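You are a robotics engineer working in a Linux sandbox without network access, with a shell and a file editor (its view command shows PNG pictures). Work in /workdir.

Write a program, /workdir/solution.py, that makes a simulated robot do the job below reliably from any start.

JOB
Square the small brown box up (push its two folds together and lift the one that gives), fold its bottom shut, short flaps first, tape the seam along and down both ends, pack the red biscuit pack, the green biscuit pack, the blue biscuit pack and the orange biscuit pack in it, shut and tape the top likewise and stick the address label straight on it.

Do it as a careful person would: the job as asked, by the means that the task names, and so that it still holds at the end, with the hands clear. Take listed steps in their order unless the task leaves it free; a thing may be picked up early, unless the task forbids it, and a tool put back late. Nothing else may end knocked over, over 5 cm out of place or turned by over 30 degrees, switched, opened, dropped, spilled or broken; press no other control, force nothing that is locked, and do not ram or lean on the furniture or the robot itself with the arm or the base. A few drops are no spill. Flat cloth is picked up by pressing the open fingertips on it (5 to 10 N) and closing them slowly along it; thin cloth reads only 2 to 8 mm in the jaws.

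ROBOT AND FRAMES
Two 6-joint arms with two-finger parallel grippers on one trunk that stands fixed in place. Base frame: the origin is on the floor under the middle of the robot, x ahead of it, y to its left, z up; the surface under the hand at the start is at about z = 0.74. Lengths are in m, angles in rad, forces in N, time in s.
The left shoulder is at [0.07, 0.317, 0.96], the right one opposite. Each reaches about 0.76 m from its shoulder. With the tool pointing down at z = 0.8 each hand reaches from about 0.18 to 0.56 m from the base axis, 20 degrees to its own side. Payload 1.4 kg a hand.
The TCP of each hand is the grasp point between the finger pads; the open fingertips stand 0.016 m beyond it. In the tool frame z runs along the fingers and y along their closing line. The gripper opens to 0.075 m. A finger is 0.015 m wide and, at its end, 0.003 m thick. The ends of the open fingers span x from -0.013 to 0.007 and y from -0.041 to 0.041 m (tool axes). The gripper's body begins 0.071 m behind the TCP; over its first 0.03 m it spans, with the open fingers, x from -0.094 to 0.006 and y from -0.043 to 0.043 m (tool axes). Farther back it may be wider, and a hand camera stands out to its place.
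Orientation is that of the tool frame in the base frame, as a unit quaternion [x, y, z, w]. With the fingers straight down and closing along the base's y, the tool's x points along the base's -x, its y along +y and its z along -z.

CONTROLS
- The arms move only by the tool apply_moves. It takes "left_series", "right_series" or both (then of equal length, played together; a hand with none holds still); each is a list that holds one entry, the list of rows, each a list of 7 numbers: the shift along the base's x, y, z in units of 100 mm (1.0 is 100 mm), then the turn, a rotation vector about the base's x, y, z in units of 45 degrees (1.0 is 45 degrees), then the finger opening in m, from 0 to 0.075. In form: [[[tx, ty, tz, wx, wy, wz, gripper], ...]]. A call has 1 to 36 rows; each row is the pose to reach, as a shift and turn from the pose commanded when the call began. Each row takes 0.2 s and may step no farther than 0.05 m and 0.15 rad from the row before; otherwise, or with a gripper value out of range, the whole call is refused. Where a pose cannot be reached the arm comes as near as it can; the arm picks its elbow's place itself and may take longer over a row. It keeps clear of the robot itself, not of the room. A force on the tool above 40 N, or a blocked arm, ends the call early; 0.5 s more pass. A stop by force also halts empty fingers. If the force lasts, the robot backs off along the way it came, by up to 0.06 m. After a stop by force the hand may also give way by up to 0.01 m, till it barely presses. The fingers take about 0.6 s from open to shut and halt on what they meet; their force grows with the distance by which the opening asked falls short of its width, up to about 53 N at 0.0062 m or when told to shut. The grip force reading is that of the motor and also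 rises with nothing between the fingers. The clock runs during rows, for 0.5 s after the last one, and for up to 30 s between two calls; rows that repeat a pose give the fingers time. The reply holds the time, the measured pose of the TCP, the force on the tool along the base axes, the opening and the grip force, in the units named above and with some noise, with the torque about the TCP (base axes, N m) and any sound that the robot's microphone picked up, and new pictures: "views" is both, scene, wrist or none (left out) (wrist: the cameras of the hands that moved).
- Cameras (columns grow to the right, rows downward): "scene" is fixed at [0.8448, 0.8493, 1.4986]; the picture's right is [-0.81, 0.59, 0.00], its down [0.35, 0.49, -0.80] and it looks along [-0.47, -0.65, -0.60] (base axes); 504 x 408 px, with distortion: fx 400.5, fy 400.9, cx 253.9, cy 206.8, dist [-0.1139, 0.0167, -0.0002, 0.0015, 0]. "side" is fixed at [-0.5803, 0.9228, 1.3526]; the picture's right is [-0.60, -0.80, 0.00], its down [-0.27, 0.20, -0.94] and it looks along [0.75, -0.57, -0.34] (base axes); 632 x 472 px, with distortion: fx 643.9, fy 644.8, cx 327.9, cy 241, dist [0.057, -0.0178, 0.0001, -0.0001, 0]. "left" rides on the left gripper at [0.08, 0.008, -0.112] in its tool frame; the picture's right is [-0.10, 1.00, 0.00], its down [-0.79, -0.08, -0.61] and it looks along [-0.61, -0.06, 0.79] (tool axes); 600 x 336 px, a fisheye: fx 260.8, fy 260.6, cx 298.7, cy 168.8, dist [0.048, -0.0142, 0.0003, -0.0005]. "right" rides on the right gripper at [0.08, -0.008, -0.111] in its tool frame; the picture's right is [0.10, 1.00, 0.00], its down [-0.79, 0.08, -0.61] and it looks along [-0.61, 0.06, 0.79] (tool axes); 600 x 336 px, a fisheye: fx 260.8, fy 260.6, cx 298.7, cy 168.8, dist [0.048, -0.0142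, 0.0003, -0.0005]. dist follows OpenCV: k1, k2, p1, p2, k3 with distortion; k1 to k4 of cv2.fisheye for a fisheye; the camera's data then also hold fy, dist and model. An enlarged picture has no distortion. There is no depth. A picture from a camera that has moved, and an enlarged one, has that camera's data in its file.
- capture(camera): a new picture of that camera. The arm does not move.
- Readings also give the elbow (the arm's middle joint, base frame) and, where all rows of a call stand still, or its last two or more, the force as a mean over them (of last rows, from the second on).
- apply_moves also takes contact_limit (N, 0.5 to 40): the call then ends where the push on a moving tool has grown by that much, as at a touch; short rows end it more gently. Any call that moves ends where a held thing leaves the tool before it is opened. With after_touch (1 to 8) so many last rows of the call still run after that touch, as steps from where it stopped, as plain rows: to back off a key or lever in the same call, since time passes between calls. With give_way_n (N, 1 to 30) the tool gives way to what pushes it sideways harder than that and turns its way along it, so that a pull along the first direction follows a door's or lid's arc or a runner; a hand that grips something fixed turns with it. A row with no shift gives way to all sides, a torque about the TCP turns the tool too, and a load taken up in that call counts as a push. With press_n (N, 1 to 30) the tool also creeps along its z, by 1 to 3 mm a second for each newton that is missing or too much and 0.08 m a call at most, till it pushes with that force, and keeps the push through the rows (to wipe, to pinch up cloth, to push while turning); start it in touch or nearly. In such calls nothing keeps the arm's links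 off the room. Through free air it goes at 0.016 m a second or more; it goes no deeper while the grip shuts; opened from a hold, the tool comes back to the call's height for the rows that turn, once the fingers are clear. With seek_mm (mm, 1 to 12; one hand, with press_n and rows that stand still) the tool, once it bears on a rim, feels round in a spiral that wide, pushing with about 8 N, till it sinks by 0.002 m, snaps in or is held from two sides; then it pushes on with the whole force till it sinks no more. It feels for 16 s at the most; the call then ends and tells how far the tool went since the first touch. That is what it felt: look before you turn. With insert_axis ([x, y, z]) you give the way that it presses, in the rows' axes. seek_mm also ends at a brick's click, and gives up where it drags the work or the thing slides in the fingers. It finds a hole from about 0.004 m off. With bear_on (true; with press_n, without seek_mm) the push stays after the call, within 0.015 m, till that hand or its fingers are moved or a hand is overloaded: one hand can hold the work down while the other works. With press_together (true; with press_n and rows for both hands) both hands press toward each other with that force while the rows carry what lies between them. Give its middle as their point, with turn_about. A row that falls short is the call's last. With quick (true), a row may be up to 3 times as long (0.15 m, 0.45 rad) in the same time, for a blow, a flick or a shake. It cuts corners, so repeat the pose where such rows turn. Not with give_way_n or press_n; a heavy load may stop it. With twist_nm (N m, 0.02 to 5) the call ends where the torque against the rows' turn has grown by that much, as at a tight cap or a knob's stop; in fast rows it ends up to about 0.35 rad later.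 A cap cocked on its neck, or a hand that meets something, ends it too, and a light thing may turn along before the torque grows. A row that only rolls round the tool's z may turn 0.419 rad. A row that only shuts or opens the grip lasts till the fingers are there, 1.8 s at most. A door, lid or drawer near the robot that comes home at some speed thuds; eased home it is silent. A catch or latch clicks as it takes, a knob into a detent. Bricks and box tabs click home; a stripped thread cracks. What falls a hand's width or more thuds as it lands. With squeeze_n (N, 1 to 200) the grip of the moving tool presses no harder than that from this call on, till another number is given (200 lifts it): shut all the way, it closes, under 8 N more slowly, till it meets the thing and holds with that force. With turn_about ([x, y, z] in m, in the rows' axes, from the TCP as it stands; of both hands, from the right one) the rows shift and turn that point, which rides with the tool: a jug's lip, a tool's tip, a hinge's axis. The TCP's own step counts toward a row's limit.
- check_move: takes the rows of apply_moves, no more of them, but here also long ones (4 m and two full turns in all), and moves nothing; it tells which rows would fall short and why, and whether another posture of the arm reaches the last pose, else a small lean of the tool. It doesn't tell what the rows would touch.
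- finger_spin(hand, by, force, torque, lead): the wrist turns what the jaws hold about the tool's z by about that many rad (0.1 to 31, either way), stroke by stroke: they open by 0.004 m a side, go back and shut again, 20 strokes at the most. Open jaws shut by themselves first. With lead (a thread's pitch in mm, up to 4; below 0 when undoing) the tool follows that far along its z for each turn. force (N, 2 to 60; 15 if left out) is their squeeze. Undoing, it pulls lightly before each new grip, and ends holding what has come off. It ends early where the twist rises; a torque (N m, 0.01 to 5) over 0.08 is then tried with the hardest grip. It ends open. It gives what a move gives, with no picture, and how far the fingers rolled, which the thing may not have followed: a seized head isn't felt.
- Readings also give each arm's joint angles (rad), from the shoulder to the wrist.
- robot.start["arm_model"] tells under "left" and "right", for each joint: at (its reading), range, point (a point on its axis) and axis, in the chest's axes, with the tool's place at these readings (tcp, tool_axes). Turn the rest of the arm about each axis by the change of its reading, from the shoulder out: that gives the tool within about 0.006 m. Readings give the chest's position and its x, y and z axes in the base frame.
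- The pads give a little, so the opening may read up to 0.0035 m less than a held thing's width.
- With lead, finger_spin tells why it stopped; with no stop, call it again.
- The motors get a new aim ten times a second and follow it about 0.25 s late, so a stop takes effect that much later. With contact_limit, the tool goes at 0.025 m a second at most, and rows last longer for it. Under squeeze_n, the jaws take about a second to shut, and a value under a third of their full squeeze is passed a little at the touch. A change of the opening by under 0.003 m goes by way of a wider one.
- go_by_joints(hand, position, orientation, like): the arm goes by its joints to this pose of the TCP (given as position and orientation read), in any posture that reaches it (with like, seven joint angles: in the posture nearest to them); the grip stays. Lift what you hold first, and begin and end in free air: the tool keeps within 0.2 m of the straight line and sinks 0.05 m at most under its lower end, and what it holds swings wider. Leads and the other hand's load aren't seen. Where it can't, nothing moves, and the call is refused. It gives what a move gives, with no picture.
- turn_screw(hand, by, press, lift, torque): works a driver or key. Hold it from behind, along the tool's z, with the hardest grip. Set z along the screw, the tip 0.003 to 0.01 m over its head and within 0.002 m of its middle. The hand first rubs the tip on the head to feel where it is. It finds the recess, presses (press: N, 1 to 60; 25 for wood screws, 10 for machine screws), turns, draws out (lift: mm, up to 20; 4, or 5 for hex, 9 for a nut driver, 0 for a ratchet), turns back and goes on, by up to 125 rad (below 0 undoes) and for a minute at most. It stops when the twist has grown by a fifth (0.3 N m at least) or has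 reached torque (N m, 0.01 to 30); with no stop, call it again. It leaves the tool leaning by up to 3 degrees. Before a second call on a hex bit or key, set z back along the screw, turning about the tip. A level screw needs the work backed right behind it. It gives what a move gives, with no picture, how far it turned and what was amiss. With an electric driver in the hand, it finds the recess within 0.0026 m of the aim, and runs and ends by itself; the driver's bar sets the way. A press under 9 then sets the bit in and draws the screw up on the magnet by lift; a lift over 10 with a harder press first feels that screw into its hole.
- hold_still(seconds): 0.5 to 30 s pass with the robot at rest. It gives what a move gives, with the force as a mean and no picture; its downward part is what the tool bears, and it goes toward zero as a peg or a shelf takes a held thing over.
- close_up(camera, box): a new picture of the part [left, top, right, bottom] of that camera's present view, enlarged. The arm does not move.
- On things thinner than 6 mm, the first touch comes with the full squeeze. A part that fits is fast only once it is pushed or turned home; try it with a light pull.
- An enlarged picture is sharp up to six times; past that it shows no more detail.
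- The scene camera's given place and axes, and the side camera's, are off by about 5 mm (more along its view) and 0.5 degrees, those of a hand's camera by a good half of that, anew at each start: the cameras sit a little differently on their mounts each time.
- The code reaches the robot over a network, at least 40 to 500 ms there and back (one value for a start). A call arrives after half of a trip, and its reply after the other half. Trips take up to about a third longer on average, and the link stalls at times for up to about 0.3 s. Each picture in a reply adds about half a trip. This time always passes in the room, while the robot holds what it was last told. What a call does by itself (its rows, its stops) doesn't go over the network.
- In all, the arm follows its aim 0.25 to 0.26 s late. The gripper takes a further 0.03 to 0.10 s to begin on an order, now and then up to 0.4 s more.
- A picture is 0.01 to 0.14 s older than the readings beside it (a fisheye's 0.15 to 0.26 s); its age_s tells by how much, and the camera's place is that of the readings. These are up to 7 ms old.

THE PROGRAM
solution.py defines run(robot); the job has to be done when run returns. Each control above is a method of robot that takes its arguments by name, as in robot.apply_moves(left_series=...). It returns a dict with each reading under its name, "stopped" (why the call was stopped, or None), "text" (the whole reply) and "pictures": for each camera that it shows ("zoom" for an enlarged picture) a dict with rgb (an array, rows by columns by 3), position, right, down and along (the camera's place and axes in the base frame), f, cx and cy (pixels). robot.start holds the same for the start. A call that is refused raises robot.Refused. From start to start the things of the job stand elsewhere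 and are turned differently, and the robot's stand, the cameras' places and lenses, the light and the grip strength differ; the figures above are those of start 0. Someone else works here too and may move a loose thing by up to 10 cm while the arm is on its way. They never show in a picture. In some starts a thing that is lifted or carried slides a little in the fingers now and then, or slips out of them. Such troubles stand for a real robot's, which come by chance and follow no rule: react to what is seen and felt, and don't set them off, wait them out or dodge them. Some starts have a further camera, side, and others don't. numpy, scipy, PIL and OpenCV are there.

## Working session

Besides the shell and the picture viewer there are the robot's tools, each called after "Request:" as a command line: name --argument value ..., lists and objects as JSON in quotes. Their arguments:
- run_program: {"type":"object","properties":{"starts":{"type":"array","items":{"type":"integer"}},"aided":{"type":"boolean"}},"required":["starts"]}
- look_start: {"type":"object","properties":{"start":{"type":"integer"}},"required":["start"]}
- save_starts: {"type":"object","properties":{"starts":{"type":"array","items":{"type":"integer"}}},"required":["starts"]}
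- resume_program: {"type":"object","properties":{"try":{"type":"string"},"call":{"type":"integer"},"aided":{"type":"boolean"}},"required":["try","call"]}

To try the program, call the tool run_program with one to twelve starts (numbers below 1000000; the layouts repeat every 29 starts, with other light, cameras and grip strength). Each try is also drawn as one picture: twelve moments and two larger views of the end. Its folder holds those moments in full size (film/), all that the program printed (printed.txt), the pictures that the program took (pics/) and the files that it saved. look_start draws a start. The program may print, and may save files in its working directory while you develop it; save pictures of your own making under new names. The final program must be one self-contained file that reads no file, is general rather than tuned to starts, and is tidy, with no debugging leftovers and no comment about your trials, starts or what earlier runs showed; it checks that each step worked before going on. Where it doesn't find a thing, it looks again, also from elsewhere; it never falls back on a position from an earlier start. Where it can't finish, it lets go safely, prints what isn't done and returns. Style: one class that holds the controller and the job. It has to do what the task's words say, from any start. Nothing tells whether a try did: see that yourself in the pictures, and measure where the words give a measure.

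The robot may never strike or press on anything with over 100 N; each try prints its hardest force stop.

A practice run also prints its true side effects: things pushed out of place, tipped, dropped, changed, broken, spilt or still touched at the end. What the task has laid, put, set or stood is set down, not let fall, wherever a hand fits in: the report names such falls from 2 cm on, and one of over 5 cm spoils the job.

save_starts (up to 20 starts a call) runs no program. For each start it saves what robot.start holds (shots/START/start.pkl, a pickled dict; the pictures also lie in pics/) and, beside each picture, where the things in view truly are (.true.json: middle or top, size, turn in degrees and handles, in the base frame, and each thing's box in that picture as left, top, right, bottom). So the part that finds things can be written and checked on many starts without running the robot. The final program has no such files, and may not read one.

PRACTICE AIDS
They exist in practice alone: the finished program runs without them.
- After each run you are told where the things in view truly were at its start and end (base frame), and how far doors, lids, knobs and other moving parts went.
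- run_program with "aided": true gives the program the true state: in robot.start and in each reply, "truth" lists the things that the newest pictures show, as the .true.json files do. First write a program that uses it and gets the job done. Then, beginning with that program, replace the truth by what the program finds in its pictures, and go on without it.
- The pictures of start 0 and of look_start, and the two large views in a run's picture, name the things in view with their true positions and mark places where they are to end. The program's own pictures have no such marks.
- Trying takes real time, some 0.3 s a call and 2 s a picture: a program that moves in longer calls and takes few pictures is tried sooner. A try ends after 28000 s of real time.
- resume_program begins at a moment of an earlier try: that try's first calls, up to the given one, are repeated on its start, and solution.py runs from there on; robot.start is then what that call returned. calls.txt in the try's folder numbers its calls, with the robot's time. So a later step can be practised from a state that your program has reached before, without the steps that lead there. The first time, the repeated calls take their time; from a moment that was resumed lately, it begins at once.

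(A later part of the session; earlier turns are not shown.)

```bash
cd /workdir && ls && cat solution.py && cat mock.py
```

```text
__pycache__
body.py
cal0.pkl
cal0.py
hand.py
jfit.py
job.py
kin.py
lay.py
lib.py
mock.py
mont.py
pics
reach.py
reach2.py
runs
shots
solution.py
start0
tr.py
v.sh
vis.py
import sys,os
sys.path.insert(0,'/workdir')
from job import *
def run(robot):
    s=Tape(robot,3);s.resume('029_start3',100)
    s.longs();s.regrip();s.frame('go')
    s.roll('ready',[(-.06,.02,90),(-.04,-.045,95)],step=.02)
    s.roll('wall',[(-.012,-.045,95),(-.012,-.045,95,(3,0))])
    s.roll('up',[(-.012,0,90,(3,0)),(-.008,.012,88,(2,-2)),(0,.0155,85,(1,-4)),(.09,.0155,80,(2,-5))])
"""dry run of solution.py: perfect tracking, frozen truth.  usage: mock.py start"""
import sys,os,pickle,json,runpy,numpy as np,shutil
sys.path.insert(0,'/workdir')
from kin import *
class Mock:
    class Refused(Exception):pass
    def __init__(s,n):
        s.start=pickle.load(open(f'/workdir/shots/{n}/start.pkl','rb'));s.truth={}
        for c in ('scene','side','left','right'):
            f=f'/workdir/shots/{n}/pics/000_{c}.true.json'
            if os.path.exists(f): s.truth.update({t['name']:t for t in json.load(open(f))['things']})
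        s.start['truth']=list(s.truth.values());s.t=0
        s.cmd={h:(np.array(s.start[h+'_position']),Rot.from_quat(s.start[h+'_orientation']).as_matrix()) for h in SIDE};s.w={h:.075 for h in SIDE}
    def mock_set(s,b):
        s.cmd=dict(b.cmd);s.truth.update(b.T)
    def rep(s,pics=()):
        r=dict(time=s.t,stopped=None,text='time',truth=list(s.truth.values()),pictures={})
        for h in SIDE:
            p,R=s.cmd[h];r.update({h+'_position':p.tolist(),h+'_orientation':Rot.from_matrix(R).as_quat().tolist(),h+'_contact_force':[0,0,0],h+'_ft_torque':[0,0,0],h+'_width':s.w[h],h+'_finger_force':0,h+'_joint angles':np.insert(ik(h,p,R)[0],2,0).tolist()})
        for c in pics:r['pictures'][c]=s.start['pictures'].get(c,s.start['pictures']['scene'])
        return r
    def apply_moves(s,left_series=None,right_series=None,views=None,**k):
        for h,ser in (('left',left_series),('right',right_series)):
            if ser:
                c,C=s.cmd[h];a=np.array(ser[0]);assert 1<=len(a)<=36
                s.cmd[h]=(c+a[-1,:3]/10,rv(a[-1,3:6]*np.pi/4)@C);s.w[h]=a[-1,6];n=len(a)
        s.t+=.2*n+.5
        return s.rep({'both':('scene','left','right'),'scene':('scene',),'wrist':('left','right')}.get(views,()))
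    def go_by_joints(s,hand,position,orientation,**k): s.cmd[hand]=(np.array(position),Rot.from_quat(orientation).as_matrix());return s.rep()
    def capture(s,camera): return s.rep([camera])
    def close_up(s,camera,box): return s.rep(['zoom'])
    def hold_still(s,seconds): s.t+=seconds;return s.rep()
shutil.rmtree('/tmp/mock',ignore_errors=True);os.makedirs('/tmp/mock');os.chdir('/tmp/mock')
m=Mock(int(sys.argv[1]));runpy.run_path('/workdir/'+(sys.argv[2] if len(sys.argv)>2 else 'solution.py'))['run'](m)
L=open('log.txt').read().split('\n')
for i,l in enumerate(L):
    if '!!' in l:print(l,'| before:',next((x[:40] for x in L[i+1:] if '!!' not in x),''))
print('mock ok, time',round(m.t))
```

```bash
cd /workdir && cat lib.py && cat job.py && cat kin.py
```

```text
import numpy as np, json, time, builtins
from kin import *
from vis import *
np.set_printoptions(precision=4,suppress=True,linewidth=200)
_log=open('log.txt','a',buffering=1)
def print(*a,**k): builtins.print(*a,**k,file=_log)
HANDS=('left','right')
FRIC=np.array([.35,1.12,1.15,1.35,1.0,1.05])*D
KP=np.array([80,80,80,10,10,10.])
OFFS={1:{'left':[-0.2,0.7,-1.6,2.4,1,0.6],'right':[-1.8,2.3,-1.7,3.9,-1.2,-4.4]},3:{'left':[0.4,.8,-1.2,2.2,2.8,-1.3],'right':[-2.4,0,-.1,2.3,-3.6,-4.8]}}
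def tool(z,x):
    z=np.asarray(z,float);z=z/np.linalg.norm(z);x=np.asarray(x,float);x=x-z*(x@z);x/=np.linalg.norm(x)
    return np.column_stack([x,np.cross(z,x),z])
def aim(yaw=0,tilt=0,roll=0):
    return rz(yaw*D)@ry(-tilt*D)@DOWN@rz(roll*D)
class Bot:
    def __init__(s,robot,start=None):
        s.r=robot;s.last=robot.start;s.T={}
        s.off={h:np.array(OFFS[start][h])*D if start in OFFS else np.zeros(6) for h in HANDS}
        s.cmd={h:s.read(h) for h in HANDS};s.des={h:s.pose(h) for h in HANDS};s.qd={h:s.q(h) for h in HANDS}
        s.grip={h:min(0.075,s.last[h+'_width']) for h in HANDS};s.sg={h:np.zeros(6) for h in HANDS};s.bias={h:np.zeros(6) for h in HANDS}
        s.force={h:np.zeros(3) for h in HANDS};s.load={h:None for h in HANDS};s.fric=FRIC.copy()
    def save(s):
        import pickle;pickle.dump({k:v for k,v in s.__dict__.items() if k not in('r','last','pic')},open(f'state_{s.n}.pkl','wb'));print('SAVED at call',s.n)
    def restore(s,f):
        import pickle;s.__dict__.update(pickle.load(open(f,'rb')))
        if type(s.r).__name__=='Mock':s.r.mock_set(s)
    n=0
    def call(s,name,**k):
        r=getattr(s.r,name)(**k);s.n+=1
        if 'left_position' in r:s.last=r
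        if r.get('truth'):s.T={t['name']:t for t in r['truth']}
        s.pic=r
        if name in('capture','close_up','hold_still'):s.keep()
        return r
    def keep(s):
        import pickle
        with open('states.pkl','ab') as f:pickle.dump({k:v for k,v in s.__dict__.items() if k not in('r','last','pic','cams')},f)
    def resume(s,run,n):
        import pickle
        with open(f'/workdir/runs/{run}/states.pkl','rb') as f:
            while True:
                d=pickle.load(f)
                if d.get('n')==n:break
        s.__dict__.update(d)
        if type(s.r).__name__=='Mock':s.r.mock_set(s)
    def read(s,h): return np.array(s.last[h+'_position']),Rot.from_quat(s.last[h+'_orientation']).as_matrix()
    def q(s,h): return np.delete(s.last[h+'_joint angles'],2)
    def pose(s,h): return fk(h,s.q(h)+s.off[h])
    def show(s,tag='',hands=HANDS):
        L=s.last
        for h in hands:
            p,R=s.pose(h);c,C=s.des[h]
            print(f"[{s.n}] {tag} {h[0].upper()} p={p.round(3)} dp={np.round((p-c)*1000).astype(int)} dr={np.round(logR(R@C.T)/D,1)} F={L[h+'_contact_force']} w={L[h+'_width']}",L['stopped'] or '')
    def sync(s,h,p,R):
        q=ik(h,p,R)[0]-s.off[h];P,Q=fk(h,q)
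        s.call('go_by_joints',hand=h,position=P.tolist(),orientation=Rot.from_matrix(Q).as_quat().tolist())
        s.cmd[h]=(P,Q);s.des[h]=(np.array(p,float),R);s.qd[h]=q;s.sg[h]=np.zeros(6);s.keep()
    def move(s,left=None,right=None,step=0.025,rstep=0.08,hold=0,**kw):
        """each: list of (p,R,grip,force) waypoints, None entries keep; both lists in step"""
        W={h:(w if isinstance(w,list) else [w]) for h,w in (('left',left),('right',right)) if w is not None}
        n=max(len(w) for w in W.values())
        path={h:[] for h in W};cur={h:(*s.des[h],s.grip[h],s.force[h]) for h in W}
        for i in range(n):
            nxt={};k=1
            for h,w in W.items():
                t=tuple(w[min(i,len(w)-1)])+(None,)*3
                nxt[h]=tuple(cur[h][j] if t[j] is None else np.asarray(t[j],float) for j in range(4))
                k=max(k,int(np.ceil(np.linalg.norm(nxt[h][0]-cur[h][0])/step-1e-6)),int(np.ceil(np.linalg.norm(logR(nxt[h][1]@cur[h][1].T))/rstep-1e-6)),int(np.ceil(np.linalg.norm(nxt[h][3]-cur[h][3])/3)))
            for h in W:
                a,b=cur[h],nxt[h];w=logR(b[1]@a[1].T)
                for j in range(1,k+1):
                    f=j/k;path[h].append((a[0]+f*(b[0]-a[0]),rv(f*w)@a[1],a[2]+f*(b[2]-a[2]),a[3]+f*(b[3]-a[3])))
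                cur[h]=b
        rows={}
        for h in W:
            path[h]+=[path[h][-1]]*hold;rows[h]=[];worst=(9,None)
            for p,R,g,F in path[h]:
                q,m=ik(h,p,R);J=jac(h,q);q=q-s.off[h]
                s.sg[h]=np.clip(s.sg[h]+(q-s.qd[h])/(0.15*D),-1,1);s.qd[h]=q
                Wr=np.r_[F,0,0,0]
                if s.load[h] is not None: G=np.array([0,0,s.load[h][0]]);Wr=Wr+np.r_[G,np.cross(R@s.load[h][1],G)]
                qc=q+s.fric*s.sg[h]+s.bias[h]+J.T@Wr/KP
                m=min(m,(qc-LO).min(),(HI-qc).min())
                if m<worst[0]:worst=(m,qc,len(rows[h]),p)
                qc=np.clip(qc,LO+.01,HI-.01);qc[2]=max(qc[2],0.33)
                rows[h].append((*fk(h,qc),float(np.clip(g,0,.075))))
            if worst[0]<0.01:print('  !! margin',h,round(worst[0],3),(worst[1]/D).round(),f'row {worst[2]}/{len(rows[h])}',worst[3].round(2))
            s.des[h]=cur[h][:2];s.grip[h]=float(cur[h][2]);s.force[h]=cur[h][3]
        if type(s.r).__name__=='Mock':
            import body
            c=min((*body.clearance({k:ik(k,*(path[k][i][:2] if k in W else s.des[k]))[0] for k in HANDS},{k:path[k][i][2] if k in W else s.grip[k] for k in HANDS},s.G if s.load['right'] else None),i) for i in range(len(path[h])))
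            if c[0]<.015:print('  !! near',round(c[0],3),c[1],f'row {c[2]}/{len(path[h])}')
        out={h:[] for h in W};prev={h:(*s.cmd[h],0) for h in W}
        for i in range(len(rows[h])):
            k=max(int(np.ceil(max(np.linalg.norm(rows[h][i][0]-prev[h][0])/.048,np.linalg.norm(logR(rows[h][i][1]@prev[h][1].T))/.145,1e-3))) for h in W)
            for h in W:
                a,b=prev[h],rows[h][i];w=logR(b[1]@a[1].T)
                out[h]+=[(a[0]+j/k*(b[0]-a[0]),rv(j/k*w)@a[1],b[2]) for j in range(1,k+1)];prev[h]=b
        rows=out;N=len(rows[h]);views=kw.pop('views',None);i=0
        while i<N:
            j=min(N,i+36)
            for h in W:
                for k in range(i,j):
                    if np.linalg.norm(logR(rows[h][k][1]@s.cmd[h][1].T))>2.9: j=k;break
            a=dict(kw)
            if views and j==N:a['views']=views
            for h in W:
                c,C=s.cmd[h]
                a[h+'_series']=[[[*map(float,(p-c)*10),*map(float,logR(R@C.T)/(np.pi/4)),g] for p,R,g in rows[h][i:j]]]
            L=s.call('apply_moves',**a)
            extra=[l for l in L['text'].split('\n') if not l.startswith(('time','left_','right_','chest','left joints','right joints','stops so far'))]
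            if extra: print('  TEXT',extra)
            for h in W:
                s.cmd[h]=rows[h][j-1][:2]
                with open('joints.jsonl','a') as f: f.write(json.dumps(dict(h=h,t=L['time'],qc=ik(h,*s.cmd[h])[0].tolist(),qd=s.qd[h].tolist(),sg=s.sg[h].tolist(),q=s.q(h).tolist(),F=L[h+'_contact_force'],T=L[h+'_ft_torque'],odd=bool(extra) or j<N))+'\n')
            if L['stopped'] or any('short' in l for l in extra):
                for h in W:s.cmd[h]=s.read(h);s.des[h]=s.pose(h);s.qd[h]=s.q(h);s.force[h]=np.zeros(3);s.sg[h]=np.zeros(6)
                s.keep();return False
            i=j
        s.keep();return True
    def rebase(s,h,F):
        """the place reached becomes the aim; the push is carried on as force F"""
        s.des[h]=(s.pose(h)[0],s.des[h][1]);s.qd[h]=ik(h,*s.des[h])[0]-s.off[h];s.force[h]=np.array(F,float);return s.des[h][0]
    def go(s,h,p=None,R=None,g=None,F=None,**kw): return s.move(**{h:(p,R,g,F)},**kw)
    def angles(s,tag=''):
        t=s.T
        print('   ',tag,' '.join(f"{n[16:].replace(' flap','').replace(' bottom','B').replace(' top','T').replace(' wall','W')}={v['now']:g}" for n,v in sorted(t.items()) if 'now' in v),[(v['centre'],v['yaw'],v['tilt']) for n,v in t.items() if n=='small brown box'])
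    def cap(s,c): return s.call('capture',camera=c)['pictures'][c]
    def zoom(s,c,box): return s.call('close_up',camera=c,box=[int(b) for b in box])['pictures']['zoom']
    def look(s,c,P,rad):
        if not hasattr(s,'cams'):s.cams={}
        if c not in s.cams:s.cams[c]=s.cap(c)
        cam=s.cams[c]
        u=project(cam,np.array([P]))[0];k=cam['f']*rad/np.linalg.norm(np.array(P)-cam['position'])
        H,W=cam['rgb'].shape[:2]
        return s.zoom(c,[max(0,u[0]-k*1.25),max(0,u[1]-k),min(W,u[0]+k*1.25),min(H,u[1]+k)])
from lib import *
N='small brown box'
UP=np.array([0,0,1.]);Z3=np.zeros(3)
def kabsch(A,B):
    a,b=A.mean(0),B.mean(0);U,S,V=np.linalg.svd((B-b).T@(A-a));R=U@np.diag([1,1,np.linalg.det(U@V)])@V
    return R,b-R@a
def unit(v):return v/(np.linalg.norm(v)+1e-9)
def tipped(R,tip,y=0,z=0.015): return np.asarray(tip)-y*R[:,1]-z*R[:,2]
class Job(Bot):
    def box(s,tag=None):
        """truth: centre, axes, wall angle"""
        s.cap('scene');T=s.T
        th=[(180-v['now'] if 'back' in n else v['now']) for n,v in T.items() if n.endswith(' wall')]
        th=(th[0] if th else getattr(s,'th',90));s.th=th;t=th*D
        e=np.array([np.cos(t),np.sin(t),0]);n=np.array([np.sin(t),-np.cos(t),0]);X=np.array([1.,0,0]);Y=np.array([0,1.,0])
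        W={'front':-.075*e-.00175*Y,'back':.075*e+.00175*Y,'right':.11*X+.00175*n,'left':-.11*X-.00175*n}
        A=[];B=[]
        for w,c in W.items():
            k=N if w=='front' else f'{N} {w} wall'
            if k in T:A.append(c);B.append(T[k]['centre'])
            for f,sg in(('bottom',1),('top',-1)):
                k=f'{N} {w} {f} flap'
                if k in T:A.append(c+sg*UP*(.048 if w in('front','back') else .0445));B.append(T[k]['pivot'])
        R,c=kabsch(np.array(A),np.array(B))
        if type(s.r).__name__=='Mock':c,R=getattr(s,'fake',getattr(s,'B',(c,R)))
        s.B=(c,R)
        if tag:
            fl=' '.join(f"{n[16].upper()}{n.split()[4][0]}={v['now']:.0f}" for n,v in sorted(T.items()) if n.endswith('flap'))
            print(f"[{s.n}] {tag}: c={c.round(3)} X={R[:,0].round(2)} Z={R[:,2].round(2)} th={th} {fl}")
        return c,R,th
    def slide(s,goal=(.355,.035),yaw=-90):
        for i in range(6):
            c,B,th=s.box('blank');c=c*[1,1,0]+.752*UP
            a=(yaw*D-np.arctan2(B[1,0],B[0,0])+np.pi)%(2*np.pi)-np.pi;d=np.r_[goal-c[:2],0]
            if abs(a)<4*D and np.linalg.norm(d)<.015 or(i and type(s.r).__name__=='Mock'):break
            a=np.clip(a,-50*D,50*D)
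            def W(f,z,F=0):
                o={}
                for h in HANDS:
                    Q=rz(a*(f-.5));R=Q@rx(-SIDE[h]*15*D)@DOWN
                    o[h]=(tipped(R,c+f*d+Q@[0,SIDE[h]*.09,z]),R,0,F*(3*unit(d+np.cross(a*UP,Q@[0,SIDE[h]*.09,0]))-UP))
                return o
            s.move(**W(0,.04));s.move(**W(0,-.008),step=.012)
            s.move(**{h:[W(f,-.008,1)[h] for f in np.linspace(0,1,6)] for h in HANDS},step=.012,rstep=.05);s.show('slid')
            s.move(**W(1,.04))
    def square(s,over=145):
        c,B,th=s.box('flat');X=B[:,0]*[1,1,0];X/=np.linalg.norm(X);Q=rz(np.arctan2(X[1],X[0])+np.pi/2)
        c=c*[1,1,0]+.74*UP;L=c-.185*X;Rf=c+.185*X
        RL=Q@rx(-25*D)@DOWN;RR=Q@rx(15*D)@DOWN;w=.015;wide=.05
        pl=tipped(RL,L-.014*X);pr=tipped(RR,Rf+.02*X+.003*UP,-wide/2)
        s.move(left=(pl+.05*UP,RL,0),right=(pr+.05*UP,RR,wide))
        s.move(left=(pl-.008*UP,),right=(pr-.008*UP,),step=0.01);s.show('down')
        s.go('right',s.des['right'][0]-.05*X,step=0.008);s.show('felt');s.box('felt')
        p,R=s.pose('right');tip=p+.016*R[:,2]-wide/2*R[:,1]
        pr=tipped(RR,tip+.007*X+.008*UP,-w/2)
        s.move(right=[(p+.008*X,),(p+.008*X+.03*UP,),(pr+.015*UP,RR,w),(pr+.015*UP,)],step=.01)
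        s.go('right',pr-.016*UP,step=.008);s.show('down2')
        s.go('right',s.des['right'][0]-.025*X,step=0.008);s.show('in')
        s.rebase('left',3*X-5*UP);s.rebase('right',-5*X-3*UP)
        s.move(left=(None,None,None,10*X-6*UP),right=(None,None,None,-10*X-3*UP),hold=1);s.show('sq')
        pl=s.pose('left')[0];pr=s.pose('right')[0];o=pr-.15*X-.005*UP
        arc=lambda a:o+.15*(np.cos(a*D)*X+np.sin(a*D)*UP)
        s.move(left=(None,None,None,10*X-6*UP),right=(s.des['right'][0]+.025*UP,None,None,-10*X),step=0.006);s.box('10')
        for F in (14,18,22,26):
            if s.th>5 or (pr-s.pose('right')[0])@X-(s.pose('left')[0]-pl)@-X>.012:break
            s.move(left=(None,None,None,F*X-6*UP),right=(None,None,None,-F*X),hold=1);s.box(str(F))
        if s.th<=5 and type(s.r).__name__!="Mock":return False
        s.show('open')
        P=[(20,10,0),(30,6,0),(45,3.5,.5),(60,2.5,1.5),(75,2,3),(88,2,4)]
        s.move(left=[(None,None,None,min(F,4)*X-4*UP) for a,F,d in P],right=[(arc(a),Q@rx((15+max(a-20,0)*.37)*D)@DOWN,None,-F*X-d*UP) for a,F,d in P],step=0.01);s.box('up');s.show();s.look('scene',c+.08*UP,.2)
        s.move(left=[(pl-.02*X+.02*UP,None,None,Z3),(pl-.12*X+.10*UP,),(pl-.17*X+.17*UP,)],step=0.015);s.box('left off')
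        W=lambda a,F:(arc(a),Q@rx((40+(a-88)/6)*D)@DOWN,None,F)
        s.move(right=[W(a,-(over-a)/30*X-(2.5+(over-a)/30)*UP) for a in np.linspace(88,over,8)],step=0.012);s.box('over');s.show();s.look('scene',c+.08*UP,.2)
        s.move(right=[W(a,-2*UP) for a in np.linspace(over,88,8)],step=0.012);s.box('back')
        s.move(right=[(arc(88)+.02*UP+.01*X,None,None,Z3),(arc(88)+.04*UP+.08*X,)],step=0.012);s.box('rest');s.look('scene',c+.08*UP,.2)
        return True
    def tip(s,goal,F=3,t=55,p0=-50,p1=5):
        """quarter turn about the long axis, the side facing the robot goes up"""
        c,B,th=s.box('tip');X=B[:,0]*np.sign(-B[1,0])*[1,1,0];X=unit(X);a0=np.arctan2(X[1],X[0])+np.pi/2;fw=rz(a0)[:,0]
        lying=abs(B[2,2])<.5;off=.035 if lying else .055;g=c-off*fw
        H=(.123 if lying else .0785)+off
        def W(g,a,pitch,gap,F,lift=0):
            Q=rz(a);o={}
            for h in HANDS:
                R=rz(SIDE[h]*max(SIDE[h]*a,-.05))@ry(pitch*D)@rx(-SIDE[h]*t*D)@DOWN;n=SIDE[h]*Q[:,1]
                o[h]=(tipped(R,g+(.1135+gap)*n,-SIDE[h]*.003,.016),R,0,-F*n+lift*UP)
            return o
        def seq(*L):return {h:[w[h] for w in L] for h in HANDS}
        s.move(**W(g+.1*UP,a0,-20,.05,0));s.move(**W(g,a0,p0,.02,0));s.move(**seq(W(g,a0,p0,-.003,0),W(g,a0,p0,-.003,F)),step=0.006);s.box('held');s.show()
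        zt=.74+np.hypot(H,c[2]-.74)+.015;up=g+fw*(goal[0]-g[0]);up[2]=zt;top=np.r_[goal[:2],zt];end=np.r_[goal[:2],.74+H]
        for F0 in ((.25,.5),(.75,1)):
            s.move(**seq(*[W(g+(up-g)*[f,f,np.sin(f*np.pi/2)],a0,p0+f*(p1-p0),-.003,F,.5) for f in F0]),step=0.01);s.box(f'lift {F0}')
        s.move(**seq(*[W(up+f*(top-up),a0+f*(goal[2]*D-a0),p1,-.003,F,.5) for f in(.33,.67,1)]),step=.008,rstep=.04);s.box('turned');s.show()
        s.move(**W(end,goal[2]*D,p1,-.003,F),step=.008);s.box('down')
        s.move(**seq(W(end,goal[2]*D,p1,-.003,0),W(end,goal[2]*D,p1,.04,0)),step=.008);s.fake=(end-off*UP,rz(goal[2]*D-a0)@rv(np.pi/2*rz(a0)[:,1])@B);s.box('free')

    def frame(s,tag=None):
        """upright box: middle of the rim, axes (x away, y along the seam)"""
        c,B,th=s.box(tag);X=B[:,0]*np.sign(-B[1,0])*[1,1,0];s.Q=rz(np.arctan2(X[1],X[0])+np.pi/2);s.o=c+.048*UP;return s.o,s.Q
    def short_way(s,a,r=.045,F=0):
        o,Q=s.o,s.Q;W={}
        for h in HANDS:
            n=SIDE[h]*Q[:,1];e=-n*np.sin(a*D)+UP*np.cos(a*D);m=n*np.cos(a*D)+UP*np.sin(a*D)
            R=Q@ry(-(8 if h=='right' else 0)*D)@rx(-SIDE[h]*np.interp(a,[0,90,140],[50,25,5])*D)@DOWN
            W[h]=(tipped(R,o-.0035*UP+.11*n-.025*Q[:,0]+r*e+.006*m,0,.015),R,0,-F*m)
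        return W
    def shorts(s,a0,a1,F=1.5):
        L=[s.short_way(a,F=F) for a in np.linspace(a0,a1,2+int(abs(a1-a0)/12))]
        s.move(**{h:[w[h] for w in L] for h in HANDS},step=.008)
    def long_way(s,h,a,r=.048,F=0,up=0):
        o,Q=s.o,s.Q
        n=SIDE[h]*Q[:,0];e=-n*np.sin(a*D)+UP*np.cos(a*D);m=n*np.cos(a*D)+UP*np.sin(a*D)
        p=np.interp(a,[0,30,70],[25,20,0])*(h=='left')
        R=Q@ry(-p*D)@rx(-50*D)@DOWN if h=='left' else Q@aim(25,55)
        return tipped(R,o+.075*n+SIDE[h]*.035*Q[:,1]+r*e+(.0035+.007*np.cos(a*D)+.025*np.sin(np.clip(p-a,0,p)*D))*m+up*UP,0,.016),R,0,-F*m
    def long(s,h,a0,a1,F=2):
        s.move(**{h:[s.long_way(h,a,F=F) for a in np.linspace(a0,a1,2+int(abs(a1-a0)/12))]},step=.008)
    def st(s,t,see=True):
        s.cap('side');s.box(t);s.show()
        if see:s.look('side',s.o,.2)
    def shut(s):
        s.frame('shut');assert abs(s.B[1][2,2])>.95;s.move(**s.short_way(-25));s.shorts(-25,135);s.st('short',0);s.shorts(135,60,0);s.longs()
    def far(s,a,g,F=Z3,r=.05,y=.086,t=69,out=0,up=0):
        o,Q=s.o,s.Q;T=Q@ry(-a*D);R=T@aim(-90,t)
        return tipped(R,o+Q@[.075,y,up]+T@[.00175+out,0,r],0,.008),R,g,F
    def carry(s,goal,yaw,a0,a1,F=Z3):
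        """move the box by the pinched far flap"""
        o=s.o;b=np.arctan2(s.Q[1,0],s.Q[0,0]);L=[]
        for f in np.linspace(0,1,5):
            s.o=o+f*(np.r_[goal,o[2]]-o);s.Q=rz(b+f*(yaw*D-b));L.append(s.far(a0+f*(a1-a0),0,F))
        s.move(left=L,step=.012,rstep=.06);s.fake=(s.o-.048*UP,s.Q@rz(-np.pi/2));return s.o,s.Q,s.Q[:,0],s.Q[:,1]
    def longs(s,goal=(.44,.02),yaw=56):
        o,Q=s.frame('sprung');X,Y=Q[:,0],Q[:,1]
        s.move(left=[(s.des['left'][0]+.08*UP+.07*Y,Q@ry(-20*D)@rx(-50*D)@DOWN),s.far(15,.045,r=.09,y=.16),s.far(0,.045,r=.07,y=.15)],right=[(s.des['right'][0]+.08*UP-.02*Y,Q@ry(-15*D)@rx(45*D)@DOWN),(o+[-.06,-.2,.12],aim(10,30))])
        s.move(left=s.far(0,.045),step=.01)
        s.go('left',g=0,hold=4,squeeze_n=30);s.st('pinched',0)
        o,Q,X,Y=s.carry((.41,.02),28,0,0);s.st('turned',0)
        R=Q@aim(-85,-33.5);p=tipped(R,o-.025*X+.055*Y,0,.016);hi=[(p+.06*UP,Q@ry(-6*D)@Q.T@R,0,Z3),(p+.11*UP-.01*X,Q@ry(-18*D)@Q.T@R)]
        s.move(right=hi[::-1]);s.move(right=(p-.006*UP,R,0,-2*UP),step=.01);s.st('held',0)
        s.move(left=[s.far(a,0,-3*UP) for a in(0,15,30,43)],step=.008,rstep=.06);s.st('43',0)
        s.move(right=hi+[(o+[-.02,-.17,.13],aim(60,50))],step=.015)
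        s.move(left=[s.far(a,0,-3*UP) for a in(55,63)],step=.008,rstep=.06)
        o,Q,X,Y=s.carry(goal,yaw,63,63);s.st('turned',0)
        def near(a,F=0,r=.06,up=0):
            T=Q@ry(a*D);R=Q@aim(30,np.interp(a,[0,90],[60,50]))
            return tipped(R,o+Q@[-.075,0,up]+T@[-.0035-.002*np.cos(a*D),0,r],0,.016),R,0,F*T[:,0]
        s.move(right=[near(-25,up=.04),near(-20)],step=.015)
        for A in((0,10,20,30),(45,60,75,90)):
            s.move(left=[s.far(63,0,-3*UP-5*np.cos(a*D)*X*(a>0)) for a in A],right=[near(a,6*(a>0)) for a in A],step=.008);s.st(f'near {A[-1]}',0)
        s.go('right',F=-9*UP)
        s.move(left=[s.far(a,0) for a in(55,40)]+[s.far(38,.03)]*3+[s.far(38,.03,r=.08,y=.14)],step=.01);s.st('released',0)
        o,Q=s.frame();X,Y=Q[:,0],Q[:,1];R=Q@aim(-90,48);w=.045
        def top(a,F,r=.055,up=0):
            T=Q@ry(-a*D);return tipped(R,o+Q@[.0765,.085,up]+T@[.0035,0,r],w/2+.0015,.016),R,w,-F*T[:,0]
        s.move(left=[top(25,0,up=.05),top(25,0)],step=.012)
        s.move(left=[top(a,F) for a,F in((36,1),(48,2),(60,3.5),(75,5),(90,6),(90,11))],step=.008);s.st('both',0)
        s.go('right',s.des['right'][0]+.08*UP-.05*X-.08*Y,F=Z3);s.st('free')

ROLLER=np.array([.24,0,0])
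def gunR(phi,head=0):
    """gun axes (u,v,w) upright, roller ahead and phi below level"""
    return rz(head*D)@ry(phi*D)@rx(90*D)
class Tape(Job):
    def gun_at(s):
        t=s.T['red tape gun'];return np.array(t['handles'][0]),rz((t['yaw']-getattr(s,'gyaw',0))*D)
    def held(s,p,R,at=ROLLER):
        """tool pose for the gun's point `at` at p with axes R"""
        g,G=s.G;return np.asarray(p)+R@(g-at),R@G
    def gun_now(s):
        p,R=s.pose('right');g,G=s.G;Rg=R@G.T;return p+Rg@(ROLLER-g),Rg
    def take_gun(s,beta=25,u=.035,w=-.004):
        s.go('right',[.36,-.3,.90],aim(0,20),views='wrist');t=s.T['red tape gun'];print(t)
        H=np.array(t['handles'][0]);c=np.array(t['centre'])-H
        yaw=np.arctan2(c[1],c[0])-np.arctan2(.0245,.0915);Rg=rz(yaw);print('yaw',yaw/D);s.home=(H,Rg)
        s.G=(np.array([u,0,w]),aim(0,beta));p,R=s.held(H,Rg,Z3)
        s.move(right=[(p-.06*R[:,2],R,.05),(p,)],step=.015,hold=1);s.show('at',['right'])
        s.go('right',g=0,hold=4);s.show('grip',['right']);s.cap('right');print(s.T['red tape gun'])
        s.load['right']=(4,s.G[1].T@(np.array([.115,.035,0])-s.G[0]))
        s.go('right',p+.1*UP,step=.015,views='wrist');s.show('lift',['right']);print(s.T['red tape gun'])
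    def swing(s,h,p,R,n=6,**k):
        """straight in joint space"""
        a=ik(h,*s.des[h])[0];b=ik(h,p,R)[0]
        return s.move(**{h:[fk(h,a+f*(b-a)) for f in np.linspace(0,1,n+1)[1:]]},**k)
    def gun_truth(s,cam='right'):
        s.cap(cam);t=s.T['red tape gun'];H=np.array(t['handles'][0]);c=np.array(t['centre'])-H
        return H,c,rz(np.arctan2(c[1],c[0])-np.arctan2(.0245,.0915))
    def grab(s,H,Rg,G):
        s.G=G;p,R=s.held(H,Rg,Z3)
        s.move(right=[(p+.06*UP,R,.05),(p,)],step=.015,hold=1)
        s.go('right',g=0,hold=4,squeeze_n=200);s.show('grip',['right'])
        s.load['right']=(4,s.G[1].T@(np.array([.115,.035,0])-s.G[0]))
    def regrip(s):
        s.swing('right',[.33,-.28,.91],aim(0,15));H,c,Rg=s.gun_truth();s.home=(H,Rg)
        s.grab(H,Rg,(np.array([.035,0,-.006]),aim(0,15)))
        P=H+[0,-.13,0];a=np.arctan2(Rg[1,0],Rg[0,0]);b=75*D
        s.move(right=[s.held(H+f*(P-H)+z*UP,rz(a+f*(b-a)),Z3) for f,z in((0,.03),(.5,.035),(1,.03),(1,0))],step=.015)
        s.load['right']=None;s.go('right',hold=1);s.go('right',g=.05,hold=2);s.go('right',s.des['right'][0]+.07*UP)
        H,c,Rg=s.gun_truth() if type(s.r).__name__!='Mock' else (P,0,rz(b));print('parked',H,np.arctan2(Rg[1,0],Rg[0,0])/D);s.park=(H,Rg)
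        s.G=(np.array([.04,0,-.006]),aim(180,-12));p,R=s.held(H,Rg,Z3);s.swing('right',p+.06*UP,R,rstep=.14)
        s.grab(H,Rg,s.G)
        s.go('right',p+.1*UP,step=.015);s.fix_grip()
        s.swing('right',*s.held([.5,-.25,.9],gunR(80,-50)),n=8);s.fix_grip()
    def fix_grip(s):
        if type(s.r).__name__=='Mock':return
        H,c,_=s.gun_truth();p,R=s.pose('right');g,G=s.G;Rg=R@G.T
        n=Rg@unit(np.array([.0915,.0245,0]));Rg=rv(np.cross(n,unit(c)))@Rg
        s.G=(Rg.T@(p-H),Rg.T@R);print('grip',s.G[0].round(4),(logR(s.G[1]@aim(180,-12).T)/D).round(1),'len',np.linalg.norm(c).round(4))
    def at(s,t,z,phi,F=(0,0)):
        """roller middle t from the start wall, z over the rim"""
        Y=s.Q[:,1];hd=np.arctan2(-Y[1],-Y[0])/D
        return (*s.held(s.o+(t-.1135)*Y+z*UP,gunR(phi,hd)),0,F[0]*Y+F[1]*UP)
    def roll(s,tag,L,see=True,**k):
        ok=s.move(right=[s.at(*w) for w in L],**{'step':.008,'rstep':.05,**k});s.st(tag,0)
        P,Rg=s.gun_now();d=s.Q.T@(P-s.o);print('    roller t,z,x',(np.array([d[1]+.1135,d[2],d[0]])*1000).round(),'phi',(np.arctan2(-Rg[2,0],-Rg[:,0]@s.Q[:,1])/D).round())
        if see:s.look('side',P,.1);s.look('scene',P,.1)
import numpy as np
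from scipy.spatial.transform import Rotation as Rot
def rv(v): return Rot.from_rotvec(np.asarray(v,float)).as_matrix()
def rx(a): return rv([a,0,0])
def ry(a): return rv([0,a,0])
def rz(a): return rv([0,0,a])
def logR(R): return Rot.from_matrix(R).as_rotvec()
D=np.pi/180
DOWN=np.diag([-1.,1,-1])
def fk_model(m,q,chest=(0,0,0.96)):
    p=np.array(m['tcp']);R=np.array(m['tool_axes']).T
    for j in range(6,-1,-1):
        ax=np.array(m['axis'][j]);
        if np.linalg.norm(ax)<.5: continue
        T=rv(ax/np.linalg.norm(ax)*(q[j]-m['at'][j]));o=np.array(m['point'][j])
        p=o+T@(p-o);R=T@R
    return p+chest,R
if __name__=='__main__':
    import pickle
    np.set_printoptions(precision=4,suppress=True)
    for s in (0,1,3,8):
      st=pickle.load(open(f'shots/{s}/start.pkl','rb'))
      for h in ('left','right'):
        m=st['arm_model'][h]
        print(s,h)
        for q in ([0,0,0,np.pi/2,0,np.pi/2,0],[0,0,0,np.pi/2,np.pi/2,np.pi/2,0],[0,0,0,np.pi/2,0,np.pi/2+.5,0],[0,0,0,np.pi/2,0,np.pi/2,0.5]):
            p,R=fk_model(m,q);print(p,R[:,0],R[:,2])

LO=np.array([-2.58309,-1.53589,0.03491,-1.53589,0.03491,-2.05949]);HI=np.array([3.01942,2.05949,3.05433,1.53589,3.10669,2.05949])
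SIDE={'left':1,'right':-1}
def ik(hand,p,R):
    """joints (6) and margin (rad, negative: out of range/reach)"""
    s=SIDE[hand]
    w=np.asarray(p)-0.044*R[:,0]-0.1664*R[:,2]-[0.06,0.3*s,0.96]
    h=np.arctan2(w[1],w[0]); L=rz(-h)@R
    z=L[:,2]; yaw=np.arcsin(np.clip(z[1],-1,1)); pitch=np.arctan2(-z[2],z[0])
    B=(ry(pitch)@rz(yaw)).T@L
    roll=np.arctan2(B[1,0],-B[2,0])
    r=np.hypot(w[0],w[1])-0.02-0.0739*np.cos(pitch); u=w[2]+0.0739*np.sin(pitch)
    a,b=0.264,0.25224; d=np.hypot(r,u)
    c=(d*d-a*a-b*b)/(2*a*b)
    e=np.arccos(np.clip(c,-1,1))
    q2=np.arctan2(r,u)-np.arctan2(b*np.sin(e),a+b*np.cos(e)); q4=e+0.24017
    q=np.array([-s*h,q2,q4,pitch+np.pi/2-q2-q4,np.pi/2+s*yaw,-s*roll])
    m=min((q-LO).min(),(HI-q).min(),(a+b-d)*10)
    return q,m
def fk(hand,q,full=False):
    s=SIDE[hand]; H=rz(-s*q[0]); o=np.array([0.06,0.3*s,0.96])
    j2=o+H@[0.02,0,0]; el=j2+H@ry(q[1])@[0,0,0.264]; j5=el+H@ry(q[1]+q[2])@[-0.06,0,0.245]
    P=H@ry(q[1]+q[2]+q[3]-np.pi/2); j6=j5+P@[0.0739,0,0]
    R=P@rz(s*(q[4]-np.pi/2))@rx(-s*q[5])@np.array([[0,0,1.],[0,1,0],[-1,0,0]])
    p=j6+0.1664*R[:,2]+0.044*R[:,0]
    return (p,R,j2,el,j5,j6) if full else (p,R)
def jac(hand,q):
    p,R=fk(hand,q);J=np.zeros((6,6))
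    for i in range(6):
        d=np.array(q,float);d[i]+=1e-6;p2,R2=fk(hand,d);J[:3,i]=(p2-p)/1e-6;J[3:,i]=logR(R2@R.T)/1e-6
    return J
```

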